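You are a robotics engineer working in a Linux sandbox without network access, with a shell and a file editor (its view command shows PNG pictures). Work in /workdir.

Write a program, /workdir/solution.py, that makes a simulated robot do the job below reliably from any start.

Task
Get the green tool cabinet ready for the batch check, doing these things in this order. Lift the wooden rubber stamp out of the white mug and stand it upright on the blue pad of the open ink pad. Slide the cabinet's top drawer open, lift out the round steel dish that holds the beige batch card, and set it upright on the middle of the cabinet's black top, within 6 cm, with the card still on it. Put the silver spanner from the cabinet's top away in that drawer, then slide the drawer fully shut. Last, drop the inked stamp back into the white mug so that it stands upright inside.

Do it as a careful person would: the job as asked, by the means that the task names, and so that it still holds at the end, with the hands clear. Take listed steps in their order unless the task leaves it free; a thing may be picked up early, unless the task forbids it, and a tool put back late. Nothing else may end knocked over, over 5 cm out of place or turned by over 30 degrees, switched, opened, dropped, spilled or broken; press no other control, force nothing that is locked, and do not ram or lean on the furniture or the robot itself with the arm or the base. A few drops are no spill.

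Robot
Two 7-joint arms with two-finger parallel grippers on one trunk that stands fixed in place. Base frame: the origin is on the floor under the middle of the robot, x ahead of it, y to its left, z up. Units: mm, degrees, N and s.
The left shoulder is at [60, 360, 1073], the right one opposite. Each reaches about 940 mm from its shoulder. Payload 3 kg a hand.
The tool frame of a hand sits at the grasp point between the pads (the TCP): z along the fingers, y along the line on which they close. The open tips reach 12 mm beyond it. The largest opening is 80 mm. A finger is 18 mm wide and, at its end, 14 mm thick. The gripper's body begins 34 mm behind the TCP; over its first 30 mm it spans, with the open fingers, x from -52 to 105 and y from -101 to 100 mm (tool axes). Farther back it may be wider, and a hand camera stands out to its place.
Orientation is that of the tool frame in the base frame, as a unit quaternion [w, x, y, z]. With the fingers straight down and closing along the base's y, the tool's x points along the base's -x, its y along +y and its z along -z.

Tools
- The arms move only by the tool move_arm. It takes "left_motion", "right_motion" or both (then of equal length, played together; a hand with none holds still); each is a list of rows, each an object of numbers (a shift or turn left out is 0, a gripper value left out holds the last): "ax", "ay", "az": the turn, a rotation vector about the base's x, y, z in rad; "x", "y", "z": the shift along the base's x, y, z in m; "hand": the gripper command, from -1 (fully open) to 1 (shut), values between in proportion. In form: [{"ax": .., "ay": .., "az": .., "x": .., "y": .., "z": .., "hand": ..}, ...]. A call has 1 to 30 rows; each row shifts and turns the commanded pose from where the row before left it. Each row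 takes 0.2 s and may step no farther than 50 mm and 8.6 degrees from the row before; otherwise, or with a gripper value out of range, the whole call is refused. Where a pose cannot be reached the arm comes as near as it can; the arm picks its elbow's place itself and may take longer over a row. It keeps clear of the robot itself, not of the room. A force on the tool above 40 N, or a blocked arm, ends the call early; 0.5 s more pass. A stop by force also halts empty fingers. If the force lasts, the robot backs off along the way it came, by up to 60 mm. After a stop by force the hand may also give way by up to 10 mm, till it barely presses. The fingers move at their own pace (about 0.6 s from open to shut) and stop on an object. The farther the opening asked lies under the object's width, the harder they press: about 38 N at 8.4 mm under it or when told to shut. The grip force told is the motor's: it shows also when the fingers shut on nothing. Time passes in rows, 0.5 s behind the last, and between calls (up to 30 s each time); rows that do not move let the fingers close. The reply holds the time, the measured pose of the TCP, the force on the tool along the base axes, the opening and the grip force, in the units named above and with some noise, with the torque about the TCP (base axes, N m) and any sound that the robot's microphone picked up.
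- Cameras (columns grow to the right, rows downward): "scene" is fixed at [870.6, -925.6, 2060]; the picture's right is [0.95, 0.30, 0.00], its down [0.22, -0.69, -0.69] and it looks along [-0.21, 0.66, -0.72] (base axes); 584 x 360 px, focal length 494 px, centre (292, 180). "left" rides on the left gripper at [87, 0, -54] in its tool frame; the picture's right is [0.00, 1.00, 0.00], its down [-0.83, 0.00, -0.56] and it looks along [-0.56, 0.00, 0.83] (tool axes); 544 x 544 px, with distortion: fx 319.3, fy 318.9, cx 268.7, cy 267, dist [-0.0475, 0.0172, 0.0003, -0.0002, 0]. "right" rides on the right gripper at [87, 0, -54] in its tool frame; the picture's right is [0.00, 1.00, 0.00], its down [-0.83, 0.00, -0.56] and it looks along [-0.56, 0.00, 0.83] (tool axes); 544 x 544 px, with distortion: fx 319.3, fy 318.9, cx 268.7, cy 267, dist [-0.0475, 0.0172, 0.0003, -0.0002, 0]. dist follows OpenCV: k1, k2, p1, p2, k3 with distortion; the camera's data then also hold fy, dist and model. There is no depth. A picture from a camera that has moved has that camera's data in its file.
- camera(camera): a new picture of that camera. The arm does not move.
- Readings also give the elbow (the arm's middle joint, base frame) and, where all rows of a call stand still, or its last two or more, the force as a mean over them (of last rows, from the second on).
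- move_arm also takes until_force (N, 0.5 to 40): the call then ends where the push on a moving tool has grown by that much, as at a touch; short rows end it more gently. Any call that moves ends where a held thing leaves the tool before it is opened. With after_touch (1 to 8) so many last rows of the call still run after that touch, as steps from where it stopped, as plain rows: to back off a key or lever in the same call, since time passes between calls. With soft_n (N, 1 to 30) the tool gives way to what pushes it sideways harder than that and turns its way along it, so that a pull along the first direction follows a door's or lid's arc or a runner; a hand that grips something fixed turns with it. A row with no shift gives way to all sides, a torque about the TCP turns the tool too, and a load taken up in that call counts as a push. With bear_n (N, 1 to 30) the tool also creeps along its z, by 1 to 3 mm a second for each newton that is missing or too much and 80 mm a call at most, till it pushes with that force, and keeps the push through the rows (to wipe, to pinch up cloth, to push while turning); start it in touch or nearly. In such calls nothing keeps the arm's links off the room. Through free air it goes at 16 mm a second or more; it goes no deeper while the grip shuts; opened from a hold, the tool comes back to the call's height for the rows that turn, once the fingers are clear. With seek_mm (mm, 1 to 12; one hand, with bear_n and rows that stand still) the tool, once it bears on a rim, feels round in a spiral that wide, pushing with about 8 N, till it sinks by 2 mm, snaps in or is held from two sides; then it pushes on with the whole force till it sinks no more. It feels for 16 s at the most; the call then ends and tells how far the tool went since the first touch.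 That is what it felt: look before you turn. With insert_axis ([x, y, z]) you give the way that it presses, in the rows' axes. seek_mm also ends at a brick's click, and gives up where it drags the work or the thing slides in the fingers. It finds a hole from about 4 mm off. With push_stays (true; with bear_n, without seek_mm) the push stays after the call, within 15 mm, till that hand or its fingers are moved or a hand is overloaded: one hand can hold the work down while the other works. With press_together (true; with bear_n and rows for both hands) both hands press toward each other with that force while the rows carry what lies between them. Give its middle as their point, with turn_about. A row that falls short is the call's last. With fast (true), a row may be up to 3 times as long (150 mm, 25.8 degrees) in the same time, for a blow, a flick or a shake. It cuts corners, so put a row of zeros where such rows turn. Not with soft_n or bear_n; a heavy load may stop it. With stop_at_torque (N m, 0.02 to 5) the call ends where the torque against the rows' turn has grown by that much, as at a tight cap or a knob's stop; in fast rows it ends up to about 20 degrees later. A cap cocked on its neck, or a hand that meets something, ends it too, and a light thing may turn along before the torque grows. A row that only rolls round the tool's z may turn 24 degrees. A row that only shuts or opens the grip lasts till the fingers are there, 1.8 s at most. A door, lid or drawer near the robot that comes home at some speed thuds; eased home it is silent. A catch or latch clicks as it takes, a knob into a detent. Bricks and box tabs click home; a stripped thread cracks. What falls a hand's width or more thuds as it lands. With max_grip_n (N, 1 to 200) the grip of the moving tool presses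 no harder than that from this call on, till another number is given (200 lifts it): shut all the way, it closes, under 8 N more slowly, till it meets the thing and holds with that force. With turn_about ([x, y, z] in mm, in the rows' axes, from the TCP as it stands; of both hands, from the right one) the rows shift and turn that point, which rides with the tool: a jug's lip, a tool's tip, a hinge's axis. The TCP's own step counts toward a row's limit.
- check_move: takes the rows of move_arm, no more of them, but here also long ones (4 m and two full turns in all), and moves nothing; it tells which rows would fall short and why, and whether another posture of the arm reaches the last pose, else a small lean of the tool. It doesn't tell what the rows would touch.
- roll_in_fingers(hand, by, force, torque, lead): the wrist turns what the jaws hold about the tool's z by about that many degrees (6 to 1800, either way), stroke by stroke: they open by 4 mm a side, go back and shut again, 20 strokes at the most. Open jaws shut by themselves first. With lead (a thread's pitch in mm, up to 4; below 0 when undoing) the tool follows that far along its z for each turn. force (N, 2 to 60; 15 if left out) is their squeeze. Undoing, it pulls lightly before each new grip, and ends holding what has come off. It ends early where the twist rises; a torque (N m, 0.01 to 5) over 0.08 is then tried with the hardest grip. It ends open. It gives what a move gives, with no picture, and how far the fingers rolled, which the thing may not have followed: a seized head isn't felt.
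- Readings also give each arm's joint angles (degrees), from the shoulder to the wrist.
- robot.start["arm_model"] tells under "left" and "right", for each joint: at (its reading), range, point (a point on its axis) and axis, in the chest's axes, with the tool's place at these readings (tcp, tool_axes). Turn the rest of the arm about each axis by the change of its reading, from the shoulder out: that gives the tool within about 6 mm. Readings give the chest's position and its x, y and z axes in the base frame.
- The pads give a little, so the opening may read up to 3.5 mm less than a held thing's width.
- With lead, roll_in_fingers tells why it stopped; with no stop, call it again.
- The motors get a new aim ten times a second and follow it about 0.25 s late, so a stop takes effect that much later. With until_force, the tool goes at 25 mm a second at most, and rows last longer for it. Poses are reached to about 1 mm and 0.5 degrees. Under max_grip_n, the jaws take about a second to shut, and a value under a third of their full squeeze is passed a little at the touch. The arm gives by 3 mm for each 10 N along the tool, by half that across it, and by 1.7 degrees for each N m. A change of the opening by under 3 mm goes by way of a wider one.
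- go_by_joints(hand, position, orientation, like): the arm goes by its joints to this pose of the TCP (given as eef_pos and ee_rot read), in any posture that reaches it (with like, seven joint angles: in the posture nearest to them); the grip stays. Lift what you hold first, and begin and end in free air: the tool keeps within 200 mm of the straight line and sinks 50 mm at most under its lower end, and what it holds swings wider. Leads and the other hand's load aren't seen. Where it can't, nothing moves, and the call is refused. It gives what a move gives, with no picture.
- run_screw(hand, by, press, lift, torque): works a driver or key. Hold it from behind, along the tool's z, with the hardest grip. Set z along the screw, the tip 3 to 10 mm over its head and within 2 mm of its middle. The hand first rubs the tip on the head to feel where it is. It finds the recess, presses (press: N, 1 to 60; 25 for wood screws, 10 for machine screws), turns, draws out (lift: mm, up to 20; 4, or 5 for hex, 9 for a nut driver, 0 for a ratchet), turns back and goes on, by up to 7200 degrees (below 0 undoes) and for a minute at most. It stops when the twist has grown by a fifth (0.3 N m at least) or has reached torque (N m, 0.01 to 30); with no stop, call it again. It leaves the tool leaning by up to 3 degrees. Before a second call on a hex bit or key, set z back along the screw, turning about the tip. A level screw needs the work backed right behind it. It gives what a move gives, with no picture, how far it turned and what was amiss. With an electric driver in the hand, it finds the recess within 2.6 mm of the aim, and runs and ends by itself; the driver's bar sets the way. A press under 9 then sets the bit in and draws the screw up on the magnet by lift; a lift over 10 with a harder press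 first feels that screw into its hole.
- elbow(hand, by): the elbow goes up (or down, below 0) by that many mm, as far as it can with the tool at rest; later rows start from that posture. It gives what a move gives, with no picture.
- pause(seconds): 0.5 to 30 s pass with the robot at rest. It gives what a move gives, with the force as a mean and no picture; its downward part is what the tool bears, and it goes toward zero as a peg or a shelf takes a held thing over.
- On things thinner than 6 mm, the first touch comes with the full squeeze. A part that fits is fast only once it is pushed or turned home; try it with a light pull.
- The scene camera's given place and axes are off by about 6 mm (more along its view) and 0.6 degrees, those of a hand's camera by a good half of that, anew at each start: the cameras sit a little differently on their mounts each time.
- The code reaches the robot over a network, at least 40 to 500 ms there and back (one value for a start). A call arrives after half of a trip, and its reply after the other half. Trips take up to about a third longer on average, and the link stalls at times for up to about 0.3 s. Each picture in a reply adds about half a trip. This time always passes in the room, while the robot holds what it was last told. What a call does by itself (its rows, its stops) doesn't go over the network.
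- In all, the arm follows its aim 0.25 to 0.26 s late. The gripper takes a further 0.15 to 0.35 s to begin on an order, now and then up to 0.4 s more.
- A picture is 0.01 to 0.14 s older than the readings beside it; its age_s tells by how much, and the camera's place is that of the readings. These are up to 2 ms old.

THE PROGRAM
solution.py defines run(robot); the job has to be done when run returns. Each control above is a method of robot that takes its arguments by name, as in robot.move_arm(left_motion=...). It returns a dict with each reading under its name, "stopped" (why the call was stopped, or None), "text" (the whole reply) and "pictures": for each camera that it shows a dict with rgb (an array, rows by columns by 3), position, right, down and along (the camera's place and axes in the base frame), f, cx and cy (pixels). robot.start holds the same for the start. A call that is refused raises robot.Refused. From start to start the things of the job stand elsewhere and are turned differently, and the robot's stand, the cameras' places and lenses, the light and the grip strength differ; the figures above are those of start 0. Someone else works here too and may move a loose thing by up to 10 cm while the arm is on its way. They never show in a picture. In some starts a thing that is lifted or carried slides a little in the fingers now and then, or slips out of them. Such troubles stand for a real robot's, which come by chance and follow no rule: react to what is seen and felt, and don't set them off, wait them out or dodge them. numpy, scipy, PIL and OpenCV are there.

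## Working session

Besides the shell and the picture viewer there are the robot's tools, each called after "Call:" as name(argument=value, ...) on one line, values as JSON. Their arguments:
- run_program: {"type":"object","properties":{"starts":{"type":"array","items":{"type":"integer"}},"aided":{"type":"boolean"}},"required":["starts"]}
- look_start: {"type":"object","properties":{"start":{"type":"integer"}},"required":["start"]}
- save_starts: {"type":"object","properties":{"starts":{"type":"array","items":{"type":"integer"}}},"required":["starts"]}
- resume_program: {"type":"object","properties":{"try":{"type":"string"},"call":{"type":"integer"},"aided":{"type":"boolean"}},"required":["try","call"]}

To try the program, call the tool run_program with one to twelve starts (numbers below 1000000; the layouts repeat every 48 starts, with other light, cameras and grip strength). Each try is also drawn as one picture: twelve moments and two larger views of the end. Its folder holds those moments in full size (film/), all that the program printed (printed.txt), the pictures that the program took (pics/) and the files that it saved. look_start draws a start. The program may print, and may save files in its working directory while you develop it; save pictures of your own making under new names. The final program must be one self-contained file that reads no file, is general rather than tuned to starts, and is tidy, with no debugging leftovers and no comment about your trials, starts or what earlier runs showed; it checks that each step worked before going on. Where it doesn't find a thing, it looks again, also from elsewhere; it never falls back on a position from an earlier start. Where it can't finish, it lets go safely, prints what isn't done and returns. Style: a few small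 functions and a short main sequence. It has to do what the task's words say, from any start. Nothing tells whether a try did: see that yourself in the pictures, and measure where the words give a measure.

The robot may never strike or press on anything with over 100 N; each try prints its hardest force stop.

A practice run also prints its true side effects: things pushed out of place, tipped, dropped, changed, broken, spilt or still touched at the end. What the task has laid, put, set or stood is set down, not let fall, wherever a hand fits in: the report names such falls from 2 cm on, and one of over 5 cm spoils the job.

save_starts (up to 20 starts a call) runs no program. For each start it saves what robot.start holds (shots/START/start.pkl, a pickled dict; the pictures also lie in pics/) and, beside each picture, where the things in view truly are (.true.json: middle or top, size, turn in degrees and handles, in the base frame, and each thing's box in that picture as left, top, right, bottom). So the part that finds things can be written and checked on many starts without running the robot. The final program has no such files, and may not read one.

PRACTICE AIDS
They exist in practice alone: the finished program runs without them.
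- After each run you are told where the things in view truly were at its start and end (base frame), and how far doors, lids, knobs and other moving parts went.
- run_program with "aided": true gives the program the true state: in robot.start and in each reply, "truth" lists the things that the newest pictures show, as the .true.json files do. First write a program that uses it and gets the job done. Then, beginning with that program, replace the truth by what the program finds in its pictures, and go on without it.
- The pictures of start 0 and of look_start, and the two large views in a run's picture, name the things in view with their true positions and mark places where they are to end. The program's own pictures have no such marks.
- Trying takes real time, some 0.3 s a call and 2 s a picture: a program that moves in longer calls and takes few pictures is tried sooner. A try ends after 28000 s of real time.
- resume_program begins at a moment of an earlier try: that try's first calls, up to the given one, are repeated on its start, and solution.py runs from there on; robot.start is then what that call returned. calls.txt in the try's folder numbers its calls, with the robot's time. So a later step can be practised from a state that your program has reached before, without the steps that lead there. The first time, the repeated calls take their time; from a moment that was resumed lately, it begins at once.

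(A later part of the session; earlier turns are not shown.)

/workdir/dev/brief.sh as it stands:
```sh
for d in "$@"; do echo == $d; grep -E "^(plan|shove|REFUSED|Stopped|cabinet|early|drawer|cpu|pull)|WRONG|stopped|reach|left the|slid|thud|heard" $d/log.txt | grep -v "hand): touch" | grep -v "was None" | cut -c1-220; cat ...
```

```bash
cd /workdir; sh dev/brief.sh runs/017_start10 runs/017_start41 runs/017_start25; tail -12 runs/017_start10/log.txt | cut -c1-260; tail -3 runs/017_start10/calls.txt | cut -c1-300
```

```text
== runs/017_start10
cabinet [650.  575.6] 44.87 rough [653.  569.2]
plan stamp 30.8 left True
early 0.3504137090390209
pull left -200 0
drawer 169.84725317320238
shove 56.0 right [-355.8  -80.   914. ] [ 0.  0. -1.] [-68.4   0.    0. ]
drawer 223.09484328278734
plan dish 5.0 left True
== runs/017_start41
cabinet [650.6 505. ] 44.79 rough [645.5 507.4]
plan stamp 30.8 left True
early -1.0913027205768753
pull left -150 0
drawer 171.89626621070386
   see pad 0.88 [ 93 133 974] y24 err [-2.7 -6.1  0. ] WRONG true [ 96 139 974] y24 tilt 0
   see stamp 0.77 [ 86 130 974] y28 err [-7.5 -8.3  0. ] WRONG true [ 94 138 974] y24 tilt 0
   see mug 0.74 [-100 -203  960] y0 err [ 2.2 -5.3  0. ] WRONG true [-102 -197  960] y0 tilt 0
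   see pad 0.69 [ 96 134 974] y24 err [-0.1 -5.1  0. ] WRONG true [ 96 139 974] y24 tilt 0
   see stamp 0.77 [ 90 132 974] y17 err [-4. -6.  0.] WRONG true [ 94 138 974] y24 tilt 0
REFUSED go_by_joints it found no way there; nothing moved
REFUSED go_by_joints it found no way there; nothing moved
   see spanner 0.92 [-127  -28  960] y83 err [ 4.7 -2.7  0. ] WRONG true [-132  -25  960] y83 tilt 1
cpu 20.857142
Stopped: I can't find the dish. Not done: set the dish on the middle of the top; put the spanner in the drawer; shut the drawer; put the stamp back in the mug
== runs/017_start25
cabinet [816.  -99.8] 0.07 rough [814.7 -80.7]
   see pad! 0.83 [ 69 201 974] y73 err [-5.3 -0.6 -0. ] WRONG true [ 74 202 974] y72 tilt 0
plan stamp -183.3 right True
plan relay stamp 27.2 right
early -0.4842238590324506
plan stamp 22.8 left True
early -0.45544028574479967
pull right 150 0
drawer 170.50023809278508
shove 53.26656532287598 left [-356.5    0.   914. ] [ 0.  0. -1.] [-209.5    0.     0. ]
drawer 363.50966733853966
plan dish 30.8 right True
#75 163.4 R move 13  [-397.6 -124.  1031.6] F [0 1 0] w 0.2 q [ 14 -19   2 143  12  68 -55] stopped in row 11 (right hand): the held thing left the tool; the commanded pose is now the measured one
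REFUSED go_by_joints it found no way there; nothing moved
plan dish 30.8 right True
#89 188.3 R move 13  [-366.7  -88.7  979.6] F [-2  0  0] w 0.0 q [ 24  -5   1 137  -4  64  78] stopped in row 9 (right hand): the held thing left the tool; the commanded pose is now the measured one
REFUSED go_by_joints it found no way there; nothing moved
plan dish 30.8 right True
early 9.287540100672974
plan spanner -inf None True
shove -6.910713195800781 left [-211.6  -71.4  976.1] [ 0.7  0.1 -0.7] [61.6  7.2  0. ]
plan spanner 18.8 right True
early 0.11130492663187574
shove 33.486648176094036 left [-655.5   40.   921.3] [ 0.4  0.  -0.9] [388.5   0.    0. ]
drawer -2.034733625412173
   see pad 0.74 [ 69 201 974] y73 err [-5.2 -0.4 -0. ] WRONG true [ 74 202 974] y72 tilt 0
plan stamp -50.2 left True
plan relay stamp 22.8 left
early 0.40147516291792584
plan stamp 30.8 right True
#189 389.7 R move 10  [-108.6  -94.6 1138.9] F [0 0 1] w 0.0 q [18 20 -5 81  2 79 15] heard: thud stopped in row 10 (right hand): the held thing left the tool; the commanded pose is now the measured one
   see pad 0.90 [ 67 201 974] y73 err [-6.8 -1.1 -0. ] WRONG true [ 74 202 974] y72 tilt 0
plan stamp 19.7 right False
early -0.6497005680279866
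plan stamp 30.8 right True
#252 493.9 R move 8  [ -85.3 -294.6 1143. ] F [0 0 0] w 0.0 q [ 18  23 -26  79   8  80 -14] heard: thud
#253 495.3 R move 1  [ -85.3 -294.7 1142.9] F [1 0 0] w 38.0 q [ 18  23 -26  79   8  80 -14] heard: thud
   see pad 0.52 [ 68 198 974] y74 err [-6.7 -3.9 -0. ] WRONG true [ 74 202 974] y72 tilt 0
   see pad 0.96 [ 69 201 974] y72 err [-5.5 -1.1 -0. ] WRONG true [ 74 202 974] y72 tilt 0
   see dish 0.64 [ -3  -4 960] y0 err [-3.3 -4.4 -0. ] WRONG true [  0   1 960] y0 tilt 0
   see pad 0.89 [ 69 201 974] y73 err [-5.2 -0.7 -0. ] WRONG true [ 74 202 974] y72 tilt 0
cpu 70.64464396300001
Stopped: I can't find the stamp. Not done: put the stamp back in the mug
#43 88.9 R move 9  [-380.7  -79.3  914.4] F [ 2  2 -1] w 0.1 q [57 39  2 84 -1 56 14]
#44 90.1 R move 2  [-397.5  -79.7  914.4] F [1 4 0] w 0.1 q [57 36  2 90 -2 54 15]
#45 93.5 R move 13 12 [-424.1  -79.2  914.2] F [4 1 0] w 0.1 q [57 32  2 97 -2 51 15]
#46 95.7 R move 7  [-417.2  -77.6 1045.2] F [ 0 -1  0] w 0.1 q [57 25  3 88 -2 67 15]
drawer 223.09484328278734
#47 97.4 R move 4  [-417.5  -79.8 1220.3] F [-1  0  0] w 0.1 q [56 27  4 59 -2 94 15]
#48 100.9 R go_b 0  [-913.3 -697.6 1349.8] F [1 0 0] w 0.1 q [-22  -9  -2  87   0 102   0]
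#49 103.9 L go_b 0  [-571.8   -1.  1370.2] F [-1  0  0] w 50.0 q [ 37 -43   5 112   0 111  86]
#50 camera left
   see dish! 0.51 [-369  162  852] y-101 err [-0.8 -2.1 -0. ]
   see spanner 0.74 [-182  -15  960] y88 err [ 0.9 -2.6 -0. ]
plan dish 5.0 left True
48 100.9 s go_by_joints
49 103.9 s go_by_joints
50 104.2 s camera
```

```bash
cd /workdir && sed -n '/^#178 /,/^#254 /p' runs/017_start25/log.txt | cut -c1-170 | grep -v "see pad\|see dish"; free -m; nproc
```

```text
#178 370.8 L move 2  [-133.1  171.7 1217.9] F [0 0 0] w 37.8 q [-32  21  60  90   9  60 -54]
#179 373.4 L go_b 0  [-320.1  662.9 1350. ] F [0 0 1] w 37.8 q [-29  -9   3  87   1 102   0]
#180 375.4 R move 1  [-321.4 -462.6 1349.8] F [0 0 0] w 37.7 q [-26  -9   0  87   0 102   0]
#181 377.9 R go_b 0  [-148.   103.5 1219.5] F [1 0 0] w 37.7 q [ 31  38  -1  40   1 102  30]
#182 378.9 R move 2  [-121.9  120.3 1136.8] F [-1  0  0] w 37.7 q [31 41 -1 49  1 90 30]
#183 camera right
   see stamp! 1.04 [-123  120  960] y-2 err [-0.8 -0.3 -0. ]
#184 381.3 R move 5  [-123.7  120.4 1052.6] F [0 0 0] w 37.7 q [32 37 -1 67  1 76 33]
#185 383.1 R move 6 4 [-121.1  118.6 1028.2] F [1 0 0] w 37.7 q [31 38 -1 69  1 73 32]
#186 384.4 R move 1  [-121.1  118.5 1028.2] F [0 0 0] w 30.1 q [31 38 -1 69  1 73 32]
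#187 386.4 R move 7  [-121.8  118.7 1122.9] F [-1  0  0] w 30.1 q [31 39 -1 54  1 87 33]
#188 camera right
   held stamp! 0.95 [-123  119 1054] y0 err [-0.9  0.3 -0.7]
#189 389.7 R move 10  [-108.6  -94.6 1138.9] F [0 0 1] w 0.0 q [18 20 -5 81  2 79 15] heard: thud stopped in row 10 (right hand): the held thing left the tool; the comman
      off [-17.    5.8   1.3] lean 0
#190 391.2 R move 1  [-107.8  -96.1 1137.1] F [0 0 1] w 38.0 q [18 21 -5 81  2 79 15]
#191 392.0 R move 1  [-107.7  -96.1 1137.1] F [0 0 1] w 38.0 q [18 21 -5 81  2 79 15]
#192 393.1 R move 2  [-108.6  -97.7 1220.9] F [-1  0  0] w 38.0 q [17 23 -5 65  2 92 15]
#193 395.1 R go_b 0  [-338.7  -94.9 1370. ] F [0 0 0] w 38.0 q [ 22 -19   0  96  -3  95  22]
#194 camera right
   see mug! 0.67 [ -98 -200  960] y0 err [-1.5  0.2 -0. ]
   see stamp! 0.85 [-146   46  976] y-173 t89 err [-3.8 -0.6 -0. ] true [-142   46  976] y-174 t90 tilt 89
plan stamp 19.7 right False
#195 398.8 R move 1  [-338.5  -94.8 1370. ] F [0 0 0] w 39.0 q [ 22 -19   0  96  -3  95  22]
#196 401.7 R go_b 0  [-261.8  130.4 1219.5] F [ 0  1 -1] w 39.0 q [ 62  44 -27  39 -22 123 -67]
#197 403.0 R move 3  [-233.1  152.2 1134.4] F [0 0 0] w 39.0 q [ 59  50 -24  40 -20 117 -63]
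#198 camera right
   see stamp! 0.98 [-142   48  976] y-173 t89 err [-0.   1.4 -0. ] true [-142   46  976] y-174 t90 tilt 89
#199 406.2 R move 10  [-150.   109.7 1003.1] F [0 0 0] w 39.0 q [ 52  58 -22  46 -19 101 -61]
#200 408.1 R move 6 4 [-149.6  113.4  982.6] F [0 0 0] w 39.0 q [ 52  59 -22  46 -19 100 -60]
#201 409.5 R move 1  [-149.6  113.4  982.2] F [-1 -1 -1] w 34.2 q [ 52  59 -22  46 -19 100 -60]
#202 410.5 R move 2 4 [-149.5  111.7  980.7] F [ 0 -1  0] w 34.2 q [ 53  59 -25  48 -17  99 -60]
#203 411.8 R move 1  [-149.5  111.6  980.6] F [0 0 0] w 29.9 q [ 53  59 -25  48 -17  99 -60]
#204 414.2 R move 9  [-167.    98.7 1119.7] F [ 0  0 -1] w 29.9 q [ 53  52 -26  39 -20 112 -68]
#205 camera right
   held stamp! 0.93 [-158   34 1116] y-171 t89 err [0.4 0.2 1.1] true [-159   33 1115] y-172 t90 tilt 89
#206 418.8 R move 16  [-120.6  115.5 1120.4] F [ 0 -1  0] w 29.9 q [ 35  18  -8 100  54  34 -71]
#207 camera right
   held stamp! 0.91 [-120  120 1053] y151 err [-0.6 -1.2 -0.7]
#208 421.0 R move 2  [-121.2  114.9 1120.9] F [ 0  0 -1] w 29.9 q [ 36  17  -8 101  55  33 -71]
#209 426.0 R move 19 3 [-120.3  115.3 1026.3] F [1 1 1] w 29.9 q [ 32  24  -3 103  66  26 -85] stopped in row 19 (right hand): touch
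early -0.6497005680279866
#210 427.3 R move 1  [-120.6  115.  1026.2] F [0 0 0] w 39.0 q [ 32  24  -3 103  66  26 -85]
#211 428.5 R move 3  [-121.   114.1 1100.5] F [0 0 0] w 39.0 q [ 34  18  -5 102  56  31 -74]
#212 429.5 R move 2  [-154.8   48.5 1135.8] F [0 0 0] w 39.0 q [ 31   6  -7 113  56  34 -76]
#213 camera right
   see stamp! 1.01 [-119  118  960] y151 err [-1.  -0.6 -0. ]
plan stamp 30.8 right True
#214 432.6 R move 1  [-154.8   48.6 1136.3] F [0 1 0] w 38.0 q [ 31   6  -7 112  56  34 -76]
#215 433.7 R move 2  [-155.9   47.8 1220.3] F [ 1  0 -1] w 38.0 q [ 30   3  -7 106  46  41 -64]
#216 436.4 R go_b 0  [-146.9  101.9 1219.5] F [0 0 0] w 38.0 q [  32   38   -3   41    2  101 -121]
#217 437.4 R move 2  [-119.   117.2 1138.9] F [1 1 0] w 38.0 q [  32   41   -2   48    2   91 -121]
#218 camera right
   see stamp! 1.03 [-117  119  960] y151 err [ 0.4  0.2 -0. ]
#219 439.8 R move 5  [-116.2  118.4 1054.1] F [ 0  0 -1] w 38.0 q [  29   39    2   64   -2   77 -120]
#220 441.6 R move 6 4 [-118.9  120.  1026.7] F [0 1 0] w 38.0 q [  29   39    2   68   -2   73 -120]
#221 442.7 R move 1  [-118.8  120.  1027. ] F [1 0 0] w 30.0 q [  29   39    2   68   -2   73 -120]
#222 444.7 R move 7  [-120.3  121.2 1120.7] F [ 0 -1 -1] w 30.0 q [  29   40    3   53   -2   87 -120]
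      off [-2.8  2.1 -1.8] lean 0
#223 camera right
   held stamp! 0.88 [-119  121 1053] y150 err [-0.2  0.  -1.4]
#224 450.7 R move 24  [-101.4  -97.4 1135. ] F [ 0  0 -1] w 30.0 q [ 30  22 -20  80   7  78   9]
#225 camera right
   held stamp! 0.95 [-102  -98 1068] y0 err [ 0.1 -0.5 -1.2]
   see mug! 0.67 [ -97 -199  960] y-1 err [ 0.1  0.8 -0. ]
#226 453.0 R move 4  [ -96.3 -198.4 1119.9] F [0 0 0] w 30.0 q [ 23  20 -22  86   8  75   1]
#227 camera right
   held stamp! 0.96 [ -97 -198 1053] y0 err [-0.3  0.7 -0.3]
   see mug 0.51 [ -98 -200  960] y64 err [-1.1 -0.1 -0. ]
#228 456.8 R move 12  [ -98.4 -197.8 1119.7] F [0 2 0] w 30.0 q [ 18  20 -16  85   6  76 -62]
#229 camera right
   held stamp! 0.93 [-100 -197 1051] y63 err [-0.4  0.7 -1.8]
   see mug 0.53 [ -97 -201  960] y1 err [-0.4 -1.2 -0. ]
#230 459.8 R move 8  [ -98.  -200.2 1121.8] F [ 0  0 -1] w 30.0 q [ 23  20 -22  85   8  76  -2]
#231 camera right
   held stamp! 0.96 [ -99 -199 1054] y1 err [ 0.7  0.7 -0.9]
   see mug 0.52 [ -97 -200  960] y-54 err [-0.6 -0.  -0. ]
#232 462.9 R move 8  [ -99.  -200.1 1121.1] F [ 0 -1  1] w 30.0 q [ 31  21 -31  86  12  76  51]
#233 camera right
   held stamp! 0.96 [ -99 -198 1053] y-53 err [ 0.2  0.2 -0.2]
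   see mug 0.63 [ -97 -199  960] y0 err [-0.2  1.1 -0. ]
#234 465.9 R move 8  [ -96.9 -198.8 1121.7] F [ 0 -1  0] w 30.0 q [ 24  21 -23  85   8  76   0]
#235 camera right
   held stamp! 0.96 [ -98 -199 1054] y0 err [-0.6  0.5 -0.7]
   see mug 0.51 [ -98 -200  960] y67 err [-0.8 -0.1 -0. ]
#236 469.7 R move 12  [ -98.2 -198.6 1120.2] F [ 0 -1  0] w 30.0 q [ 17  20 -14  85   5  76 -66]
#237 camera right
   held stamp! 0.93 [ -99 -199 1051] y67 err [-0.7  0.5 -1.9]
   see mug 0.54 [ -97 -201  960] y1 err [-0.1 -1.  -0. ]
#238 473.4 R move 12  [-102.4  -99.8 1136.8] F [ 0 -1 -1] w 30.0 q [ 30  22 -21  80   8  79   7]
#239 camera right
   held stamp! 0.95 [-103  -99 1070] y1 err [-0.3  0.4 -1. ]
   see mug! 0.69 [ -97 -199  960] y0 err [ 0.1  0.9 -0. ]
#240 475.6 R move 4  [ -97.9 -199.4 1119.6] F [ 0 -1  0] w 30.0 q [ 25  20 -23  86   8  75   1]
#241 camera right
   held stamp! 0.95 [ -98 -199 1052] y-1 err [ 0.1  0.1 -1. ]
   see mug 0.51 [ -98 -200  960] y63 err [-0.9 -0.1 -0. ]
#242 479.4 R move 12  [ -97.6 -197.7 1121.2] F [-1 -1  0] w 30.0 q [ 18  20 -15  85   5  76 -61]
#243 camera right
   held stamp! 0.93 [ -99 -198 1052] y59 err [-0.3  0.4 -2. ]
   see mug 0.54 [ -97 -201  960] y1 err [-0.1 -1.2 -0. ]
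#244 482.2 R move 8  [ -97.5 -199.5 1122.2] F [0 0 0] w 30.0 q [ 25  21 -24  85   8  76  -6]
#245 camera right
   held stamp! 0.95 [ -98 -199 1055] y1 err [-0.1 -0.3 -0.4]
   see mug 0.52 [ -98 -200  960] y-54 err [-1.  -0.3 -0. ]
#246 485.2 R move 8  [ -98.2 -200.1 1121.2] F [-1  0 -1] w 29.8 q [ 29  22 -29  85  11  77  49]
#247 camera right
   held stamp! 0.96 [ -98 -197 1053] y-55 err [ 0.7  1.4 -0.1]
   see mug 0.63 [ -97 -199  960] y0 err [-0.4  0.9 -0. ]
#248 488.0 R move 8  [ -95.4 -197.4 1122.4] F [ 0  0 -1] w 29.8 q [ 24  21 -22  84   6  77  -3]
#249 camera right
   held stamp! 0.96 [ -97 -197 1054] y0 err [ 0.1 -0.2 -0.1]
   see mug 0.52 [ -98 -200  960] y62 err [-0.9 -0.2 -0. ]
#250 491.0 R move 8  [ -98.  -197.4 1121.9] F [ 0  0 -1] w 29.8 q [ 17  18 -13  87   3  73 -64]
#251 camera right
   held stamp! 0.93 [ -99 -199 1052] y61 err [-0.4  0.4 -2. ]
   see mug 0.53 [ -97 -201  960] y1 err [-0.2 -1.3 -0. ]
#252 493.9 R move 8  [ -85.3 -294.6 1143. ] F [0 0 0] w 0.0 q [ 18  23 -26  79   8  80 -14] heard: thud
#253 495.3 R move 1  [ -85.3 -294.7 1142.9] F [1 0 0] w 38.0 q [ 18  23 -26  79   8  80 -14] heard: thud
#254 496.1 R move 1  [ -85.3 -294.7 1142.9] F [-1  0  0] w 38.0 q [ 18  23 -26  79   8  80 -14]
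               total        used        free      shared  buff/cache   available
Mem:            3984         312        3512          13         379        3671
Swap:              0           0           0
2
```

```bash
cd /workdir && sed -n '/^drawer 171/,$p' runs/017_start41/log.txt | cut -c1-170 | grep -v "see pad\|see stamp\|see mug\|see span"; ls runs/017_start41/pics | tail -12
```

```text
drawer 171.89626621070386
#35 65.8 L move 3  [-456.6 -150.1 1219.8] F [1 0 1] w 50.0 q [-54  33 126 118 -64 109  30]
#36 70.1 L go_b 0  [-545.6    0.1 1370.4] F [0 0 0] w 50.0 q [ 40 -35   6 107   1 108  91]
#37 camera left
   see dish! 0.17 [-141 -201  852] y2 err [-1.9 -3.8  0. ]
#38 74.0 L go_b 0  [ -69.5  151.2 1350.7] F [1 0 0] w 50.0 q [-25  -9   0  87   0 102   0]
#39 77.5 R go_b 0  [-546.1    0.3 1369.9] F [1 0 0] w 80.0 q [ 43  -1  24  76  -1 103  22]
#40 camera right
   see dish! 0.14 [-140 -201  852] y3 err [-1.2 -3.9  0. ]
#41 81.2 R go_b 0  [-863.6 -648.3 1350.1] F [-1  0  0] w 80.0 q [-25  -9   0  87   0 102   0]
#42 87.1 L go_b 0  [-448.6 -188.6 1370. ] F [ 0 -1 -1] w 50.0 q [ -40   20   99   72  -22  113 -208]
#43 camera left
   see dish! 0.09 [-158 -225  852] y97 err [-18.7 -27.3   0. ]
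#44 95.2 L go_b 0  [-229.7 -199.9 1369.8] F [-1  0 -1] w 50.0 q [ 24  14  -7  56  -6 106  60]
#45 camera left
   see dish! 0.00
#46 99.2 L go_b 0  [ -69.8  150.6 1350.5] F [0 0 0] w 50.0 q [-26  -9   1  87   0 102   0]
#47 102.3 R go_b 0  [-433.8 -199.2 1369.9] F [-1  0  0] w 80.0 q [33 -3 11 85  1 76  0]
#48 camera right
   see dish! 0.10 [-161 -226  852] y96 err [-21.9 -28.5   0. ]
#49 107.5 R go_b 0  [-862.  -648.3 1349.9] F [-1  0  0] w 80.0 q [-26  -9   0  87   0 102   0]
#50 109.9 L go_b 0  [-233.  -206.9 1369.9] F [1 1 0] w 50.0 q [ 26  15  -9  54  -6 106  62]
#51 camera left
   see dish! 0.00
#52 114.1 L go_b 0  [-230.3  199.7 1369.6] F [0 0 1] w 50.0 q [-19 -41  -1 113  -4 100  24]
#53 camera left
   see dish! 0.00
#54 117.5 L go_b 0  [ -70.3  150.7 1350.6] F [ 0 -1  0] w 50.0 q [-26  -9   0  87   0 102   0]
#55 122.0 R go_b 0  [-497.2   66.4 1370.2] F [1 0 1] w 80.0 q [64 -6  8 90 -5 70 13]
#56 camera right
   see dish! 0.25 [-139 -201  852] y3 err [-0.4 -3.8  0. ]
#57 127.3 R go_b 0  [-863.5 -648.7 1350.2] F [0 0 0] w 80.0 q [-23  -9  -2  87   0 102   0]
#58 130.5 L go_b 0  [-131.9   11.2 1369.7] F [-1  0 -1] w 50.0 q [-20  -5  15  79  -7 106  94]
#59 camera left
   see dish! 0.00
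#60 134.6 L go_b 0  [-546.4 -150.2 1370.5] F [ 0  1 -1] w 50.0 q [ 36 -10  12  85  -1 105  92]
#61 camera left
   see dish! 0.16 [-140 -200  852] y3 err [-1.2 -2.3  0. ]
#62 138.6 L go_b 0  [ -69.5  150.9 1350.2] F [ 0  0 -1] w 50.0 q [-26  -9   0  87   0 102   0]
#63 141.7 R go_b 0  [-545.7 -150.1 1369.7] F [0 0 0] w 80.0 q [ 49  -8   1  84   0 101   5]
#64 camera right
   see dish! 0.11 [-140 -201  852] y2 err [-1.1 -3.7  0. ]
#65 145.8 R go_b 0  [-862.7 -648.6 1349.8] F [0 0 0] w 80.0 q [-25  -9   0  87   0 102   0]
REFUSED go_by_joints it found no way there; nothing moved
#67 150.7 L move 13  [-455.2 -276.3 1369.5] F [-1  0  0] w 50.0 q [ 61  26 -42  42  19 117 119]
#68 camera left
   see dish! 0.08 [-159 -181  852] y86 err [-20.2  16.8   0. ]
#69 154.7 L go_b 0  [-546.5  150.  1369.7] F [0 0 0] w 50.0 q [ 42 -57   5 117   1 120  90]
#70 camera left
   see dish! 0.14 [-141 -201  852] y2 err [-2.2 -3.3  0. ]
#71 158.6 L go_b 0  [ -69.6  150.7 1350.2] F [ 1  0 -1] w 50.0 q [-25  -9   0  87   0 102   0]
REFUSED go_by_joints it found no way there; nothing moved
#72 check right hand would fall short: row 1 (row 1: the arm would meet the other arm; short by 60.0 mm and 5.0 degrees; no clear posture re
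#73 162.8 L go_b 0  [-447.9  -38.5 1369.7] F [ 0 -1  0] w 50.0 q [ -8 -32  26 100  11 110 118]
#74 camera left
   see dish! 0.11 [-158 -223  852] y-80 err [-19.3 -25.4   0. ]
#75 167.3 L go_b 0  [ -69.8  150.6 1350. ] F [ 0 -1 -1] w 50.0 q [-23  -9  -2  87   0 102   0]
#76 170.6 R go_b 0  [-455.3  -40.6 1370. ] F [0 0 0] w 80.0 q [ 56  17   4  51   1 109 -38]
#77 camera right
   see dish! 0.11 [-157 -180  852] y86
#78 174.7 R go_b 0  [-864.  -649.1 1349.6] F [0 0 0] w 80.0 q [-26  -9   1  87   0 102   0]
cpu 20.857142
080_left.json
080_left.png
083_right.json
083_right.png
090_left.json
090_left.png
092_left.json
092_left.png
098_left.json
098_left.png
102_right.json
102_right.png
```

```bash
cd /workdir && sh dev/brief.sh runs/017_start11 runs/017_start18 runs/017_start30 | grep -v "see pad"; grep -B8 -A6 "force" runs/017_start11/log.txt | grep -v "see " | cut -c1-250 | head -40
```

```text
== runs/017_start11
cabinet [818.  -51.2] 0.15 rough [813.8 -48.1]
plan stamp -21.7 left True
plan relay stamp 10.5 right
early -0.5148672259625222
plan stamp 7.6 left True
#34 65.4 L move 8  [  20.9  144.  1136.4] F [1 1 0] w 0.0 q [  37   32  -24   86  -39   15 -121] heard: thud stopped in row 8 (left hand): the held thing left the tool; the commanded pose is now the measured one
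plan stamp -225.1 right False
shove 13.731647491455078 left [-75.1  -4.3 976.1] [ 0.6 -0.3 -0.7] [62.   2.4  0. ]
#44 89.7 L move 9  [-65.1  -5.3 975.2] F [0 0 0] w 7.0 q [  15   42   16   89  -51    9 -137] stopped in row 6 (left hand): the force on the tool passed its limit at 40 N (the readings are from after the stop); the comma
REFUSED go_by_joints it found no way there; nothing moved
REFUSED go_by_joints it found no way there; nothing moved
plan stamp -225.1 right False
shove 8.164975957532192 right [-79.6  -6.8 976.1] [ 0.4 -0.6 -0.7] [62.   2.3  0. ]
   see stamp! 0.76 [ 26 -23 976] y-29 t89 err [-5.1 -0.7  0. ] WRONG true [ 31 -22 976] y149 t90 tilt 89
plan stamp -192.6 right False
shove -10.72503662109375 right [-34.3 -20.1 976.1] [ 0.4 -0.6 -0.7] [ 53.7 -30.9  -0. ]
#70 149.8 R move 7  [  10.1  -48.  1061.3] F [0 0 0] w 0.2 q [ 33  66 -18  25 -28  87 -93] right hand out of reach, approached as far as the arm can: row 6 (row 6: the arm is stretched; short by 22.0 mm and 0.0 degrees)
   see stamp! 0.82 [ 61 -43 976] y-46 t89 err [-5.9  1.1  0. ] WRONG true [ 67 -44 976] y131 t90 tilt 89
plan stamp -196.1 right False
plan relay stamp -3.0 right
   held stamp! 0.68 [-120    1 1103] y-121 t79 err [  1.9   1.5 -10.4] WRONG true [-122    0 1113] y57 t87 tilt 88
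   held stamp! 0.67 [-120   -1 1115] y-90 t87 err [  2.6  -0.5 -10.6] WRONG true [-122   -1 1125] y89 t97 tilt 97
early -1.1509657956874673
plan stamp 28.4 left False
   held stamp! 0.74 [-120   -4 1106] y-98 t83 err [ 4.3 -3.9 -5.6] WRONG true [-124    0 1112] y92 t87 tilt 89
early -3.3754529128820536
plan stamp -1.9 left True
   see mug 0.39 [ -71 -146  960] y-8 err [-2.2 -7.2  0. ] WRONG true [ -69 -139  960] y0 tilt 0
early 0.6487073817523878
pull right 100 0
drawer 170.999944582431
shove 54.74468421936035 left [-357.    0.  914.] [ 0.  0. -1.] [-209.    0.    0.]
drawer 362.9434811058345
plan dish 30.8 left True
early 2.45067609545252
plan spanner 30.8 left True
early 0.6847801669879043
shove 35.81574141630489 right [-654.9  120.   921.3] [ 0.4  0.  -0.9] [387.9   0.    0. ]
drawer -0.4618919788618996
plan stamp -5.2 left True
plan relay stamp 14.8 left
early 1.761892924598346
plan stamp 28.8 right True
early -0.6627222487084534
cpu 64.56943121699999
== runs/017_start18
cabinet [866.8  -3.9] -0.18 rough [865.2   4.7]
plan stamp 4.0 left True
plan relay stamp 30.8 right
early -0.3809247114499428
plan stamp 26.8 left True
early 0.5611419875707533
pull left 0 0
drawer 169.59915813139577
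shove 50.23247326627529 left [-355.6    0.   914. ] [ 0.  0. -1.] [-210.4    0.     0. ]
drawer 363.04415524408705
plan dish 29.0 right True
early 8.17746318226025
plan spanner -inf None True
shove -0.546905517578125 left [-209.5  -26.   976.1] [ 0.7  0.  -0.7] [62.   0.4  0. ]
   see mug 0.63 [-114 -194  960] y0 err [ 5.4  2.3 -0. ] WRONG true [-120 -196  960] y0 tilt 0
   see stamp 0.92 [-47 161 974] y103 err [ 3.2  5.3 -0. ] WRONG true [-50 156 974] y100 tilt 0
plan spanner 18.8 left True
early 0.8791580643732928
shove 56.0 left [-655.   -80.   921.3] [ 0.4  0.  -0.9] [388.   0.   0.]
drawer -1.5052190073356542
plan stamp 4.0 left True
plan relay stamp 28.8 left
early 1.2601363066605558
plan stamp 28.8 right True
early 1.3355670975545024
cpu 34.972704390000004
== runs/017_start30
cabinet [650.3 576.9] 44.74 rough [652.3 574.4]
plan stamp 30.8 left True
#13 25.2 L move 7  [ -68.7 -126.9 1121.9] F [0 0 0] w 0.0 q [  -9   14    2   93    0   73 -124] stopped in row 7 (left hand): the held thing left the tool; the commanded pose is now the measured one
plan stamp 30.8 left True
early 0.8722315764172901
pull left -200 0
drawer 170.2708369514458
shove 56.0 right [-356.3  -80.   914. ] [ 0.  0. -1.] [-69.7   0.    0. ]
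drawer 224.54480740615332
plan dish 8.6 left True
early 12.17038283176591
#77 159.2 L move 2  [  41.2   24.6 1111.8] F [1 0 0] w 24.1 q [-16  48 -39  50  58 123  70] the left wrist leant on something, up to 35 N hardest press of base, trunk or arm so far: 34 N stopped in row 2 (left hand): the
   see stamp 0.88 [147 235 974] y-17 err [-3.6 -3.6  0. ] WRONG true [150 239 974] y150 tilt 0
plan spanner 18.5 left True
#92 185.1 L move 6  [-308.9  -80.7  975.4] F [-1  0  1] w 0.1 q [-12 -12  20 147   6  44  48] heard: thud hardest press of base, trunk or arm so far: 34 N
#93 186.0 L move 22 3 [-308.7  -80.7  975.5] F [0 0 1] w 0.1 q [-12 -13  20 148   6  44  48] hardest press of base, trunk or arm so far: 34 N stopped in row 1 (left hand): the held thing left the tool; the commanded pose
early 110.50263480974775
plan spanner 19.4 right True
early 0.5012641784404845
shove 52.0 right [-516.5 -160.   921.3] [ 0.4  0.  -0.9] [249.5   0.    0. ]
drawer -1.0187270669220538
plan stamp 30.8 left True
early -0.04972154826457498
cpu 28.736122537
plan stamp -225.1 right False
shove 13.731647491455078 left [-75.1  -4.3 976.1] [ 0.6 -0.3 -0.7] [62.   2.4  0. ]
#40 82.1 L go_b 0  [ -75.1   -4.4 1219.6] F [0 0 0] w 38.0 q [   4   27   34   82  -31   32 -158]
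#41 83.5 L move 1  [ -75.    -4.3 1219.8] F [0 1 0] w 0.0 q [   4   27   34   82  -31   32 -158]
#42 86.0 L move 9  [ -75.5   -3.7 1006.7] F [0 0 0] w 0.0 q [  14   37   17   92  -50    9 -138]
#43 88.0 L move 7 4 [-74.5  -5.1 975.2] F [0 0 0] w 0.0 q [  16   40   14   91  -52    8 -135]
#44 89.7 L move 9  [-65.1  -5.3 975.2] F [0 0 0] w 7.0 q [  15   42   16   89  -51    9 -137] stopped in row 6 (left hand): the force on the tool passed its limit at 40 N (the readings are from after the stop); the commanded pose is now the measured 
      off [-14.   -2.   -0.9] lean 45
#45 91.7 L move 7  [ -72.9   -4.9 1105.2] F [0 0 1] w 0.0 q [   6   32   29   90  -40   21 -150]
#46 93.1 L move 3  [ -73.4   -4.2 1220.5] F [ 0 -1  0] w 0.0 q [   3   28   36   81  -32   34 -158]
REFUSED go_by_joints it found no way there; nothing moved
#47 check left hand would fall short: row 1 (row 1: joint 7 at its end (1 is at the shoulder); short by 382.0 mm and 74.0 degrees; another p
REFUSED go_by_joints it found no way there; nothing moved
```

```bash
cd /workdir && sed -n '/^#30 /,/^#58 /p' runs/017_start11/log.txt | cut -c1-330 | grep -v "see pad\|see mug"; echo; sed -n '/^#70 /,/^#80 /p' runs/017_start30/log.txt | cut -c1-420 | grep -v "see pad"
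```

```text
#30 58.5 L move 6 4 [-123.2  -28.5 1030.7] F [ 0  0 -1] w 38.6 q [ 66  36 -33  92 -52  35 -83]
#31 59.5 L move 1  [-123.1  -28.5 1030.4] F [1 0 1] w 29.8 q [ 66  36 -33  92 -52  35 -83]
#32 61.7 L move 7  [-122.8  -28.4 1123.9] F [ 0  1 -1] w 29.8 q [ 66  30 -32  88 -47  42 -93]
#33 camera left
   held stamp! 0.96 [-121  -27 1055] y0 err [-1.3  0.6  1.5]
#34 65.4 L move 8  [  20.9  144.  1136.4] F [1 1 0] w 0.0 q [  37   32  -24   86  -39   15 -121] heard: thud stopped in row 8 (left hand): the held thing left the tool; the commanded pose is now the measured one
      off [-2.9 -5.9 -0.1] lean 57
#35 66.9 L move 1  [  20.7  143.3 1136.5] F [0 0 0] w 38.0 q [  37   32  -24   86  -39   15 -121]
#36 67.7 L move 1  [  20.7  143.3 1136.5] F [-1  0  0] w 38.0 q [  37   32  -24   86  -39   15 -121]
#37 68.8 L move 2  [  19.8  142.7 1220.8] F [0 1 0] w 38.0 q [  33   28  -17   80  -34   24 -131]
#38 73.2 L go_b 0  [-222.9  150.8 1370.4] F [ 1 -1  1] w 38.0 q [34 10 -7 64 -3 98 24]
#39 camera left
   see spanner 0.93 [-108  158  960] y-84 err [ 1.  -1.8 -0. ]
   see stamp! 0.80 [-23  -3 976] y2 t89 err [-0.3 -0.5  0. ] true [-23  -3 976] y-177 t90 tilt 89
plan stamp -225.1 right False
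shove 13.731647491455078 left [-75.1  -4.3 976.1] [ 0.6 -0.3 -0.7] [62.   2.4  0. ]
#40 82.1 L go_b 0  [ -75.1   -4.4 1219.6] F [0 0 0] w 38.0 q [   4   27   34   82  -31   32 -158]
#41 83.5 L move 1  [ -75.    -4.3 1219.8] F [0 1 0] w 0.0 q [   4   27   34   82  -31   32 -158]
#42 86.0 L move 9  [ -75.5   -3.7 1006.7] F [0 0 0] w 0.0 q [  14   37   17   92  -50    9 -138]
#43 88.0 L move 7 4 [-74.5  -5.1 975.2] F [0 0 0] w 0.0 q [  16   40   14   91  -52    8 -135]
#44 89.7 L move 9  [-65.1  -5.3 975.2] F [0 0 0] w 7.0 q [  15   42   16   89  -51    9 -137] stopped in row 6 (left hand): the force on the tool passed its limit at 40 N (the readings are from after the stop); the commanded pose is now the measured one
      off [-14.   -2.   -0.9] lean 45
#45 91.7 L move 7  [ -72.9   -4.9 1105.2] F [0 0 1] w 0.0 q [   6   32   29   90  -40   21 -150]
#46 93.1 L move 3  [ -73.4   -4.2 1220.5] F [ 0 -1  0] w 0.0 q [   3   28   36   81  -32   34 -158]
REFUSED go_by_joints it found no way there; nothing moved
#47 check left hand would fall short: row 1 (row 1: joint 7 at its end (1 is at the shoulder); short by 382.0 mm and 74.0 degrees; another p
REFUSED go_by_joints it found no way there; nothing moved
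#48 check right hand would fall short: row 1 (row 1: the arm would meet the other arm; short by 55.0 mm and 2.0 degrees; no clear posture re
#49 98.9 L go_b 0  [-299.6   34.6 1370.1] F [-1  0  0] w 0.0 q [39  6  4 69 -8 94 34]
#50 camera left
   see spanner 0.88 [-109  157  960] y-84 err [-0. -2. -0.]
   see stamp! 0.84 [-22  -6 976] y2 t89 err [-3.5 -0.9  0. ] true [-18  -5 976] y179 t90 tilt 89
plan stamp -225.1 right False
shove 8.164975957532192 right [-79.6  -6.8 976.1] [ 0.4 -0.6 -0.7] [62.   2.3  0. ]
#51 105.2 L go_b 0  [-321.8  614.9 1349.8] F [1 1 0] w 0.0 q [-24  -9  -1  87   0 102   0]
#52 108.5 R go_b 0  [ -79.3   -6.9 1219.9] F [0 0 0] w 37.8 q [ 50  44 -32  45 -23  91 -96]
#53 109.9 R move 1  [ -79.3   -7.  1220.1] F [ 1 -1  0] w 0.2 q [ 50  44 -32  45 -23  91 -96]
#54 112.4 R move 9  [ -79.4   -6.3 1005. ] F [0 0 0] w 0.2 q [ 55  45 -31  76 -26  66 -80]
#55 114.4 R move 7 4 [-79.7  -7.  976.3] F [1 0 0] w 0.2 q [ 55  46 -31  77 -26  64 -78]
#56 116.8 R move 9  [-55.4  -5.6 976.8] F [-1  1 -1] w 0.2 q [ 51  51 -30  68 -25  66 -80]
#57 117.9 R move 2  [-43.1  -5.7 976.6] F [0 0 0] w 0.2 q [ 50  54 -29  64 -24  68 -82]
#58 121.1 R move 13 12 [-18.1  -4.2 977.4] F [ 0 -1  0] w 0.2 q [ 45  60 -28  51 -22  72 -85]

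#70 camera left
#71 147.6 L move 30  [  42.5  -29.1 1100.1] F [ 0  0 -4] w 4.4 q [-15  52 -37  45  61 121  75]
#72 camera left
   see mug 0.55 [ -67 -127  960] y0 err [2.1 0.3 0. ]
   see spanner 0.43 [-171   10  960] y-90 err [ 0.6 -0.6  0. ]
#73 149.4 L move 2  [  42.7  -28.9 1100.5] F [ 0 -1 -3] w 4.3 q [-15  52 -37  44  62 121  75]
#74 154.5 L move 22 3 [  42.1  -30.6 1002.8] F [ 1  1 -2] w 4.3 q [ -8  53 -40  59  61 112  65] stopped in row 20 (left hand): touch
early 12.17038283176591
#75 155.8 L move 1  [  42.1  -30.3 1003. ] F [-1  0  0] w 24.1 q [ -8  53 -40  59  61 112  65]
#76 157.2 L move 4  [  42.1  -30.8 1099.5] F [ 0  0 -1] w 24.1 q [-14  51 -38  46  62 120  75]
#77 159.2 L move 2  [  41.2   24.6 1111.8] F [1 0 0] w 24.1 q [-16  48 -39  50  58 123  70] the left wrist leant on something, up to 35 N hardest press of base, trunk or arm so far: 34 N stopped in row 2 (left hand): the arm was blocked; the commanded pose is now the measured one
      off [-18.9 -25.   -3.8] lean 44
#78 160.6 L move 3  [  14.5   35.4 1219.4] F [-1  1  0] w 24.1 q [-23  45 -35  37  61 133  80] hardest press of base, trunk or arm so far: 34 N
#79 163.5 L go_b 0  [-230.2   -0.9 1369.8] F [ 0  0 -1] w 24.1 q [ -6 -21   1  98  -6  96  39] hardest press of base, trunk or arm so far: 34 N
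#80 camera left
```

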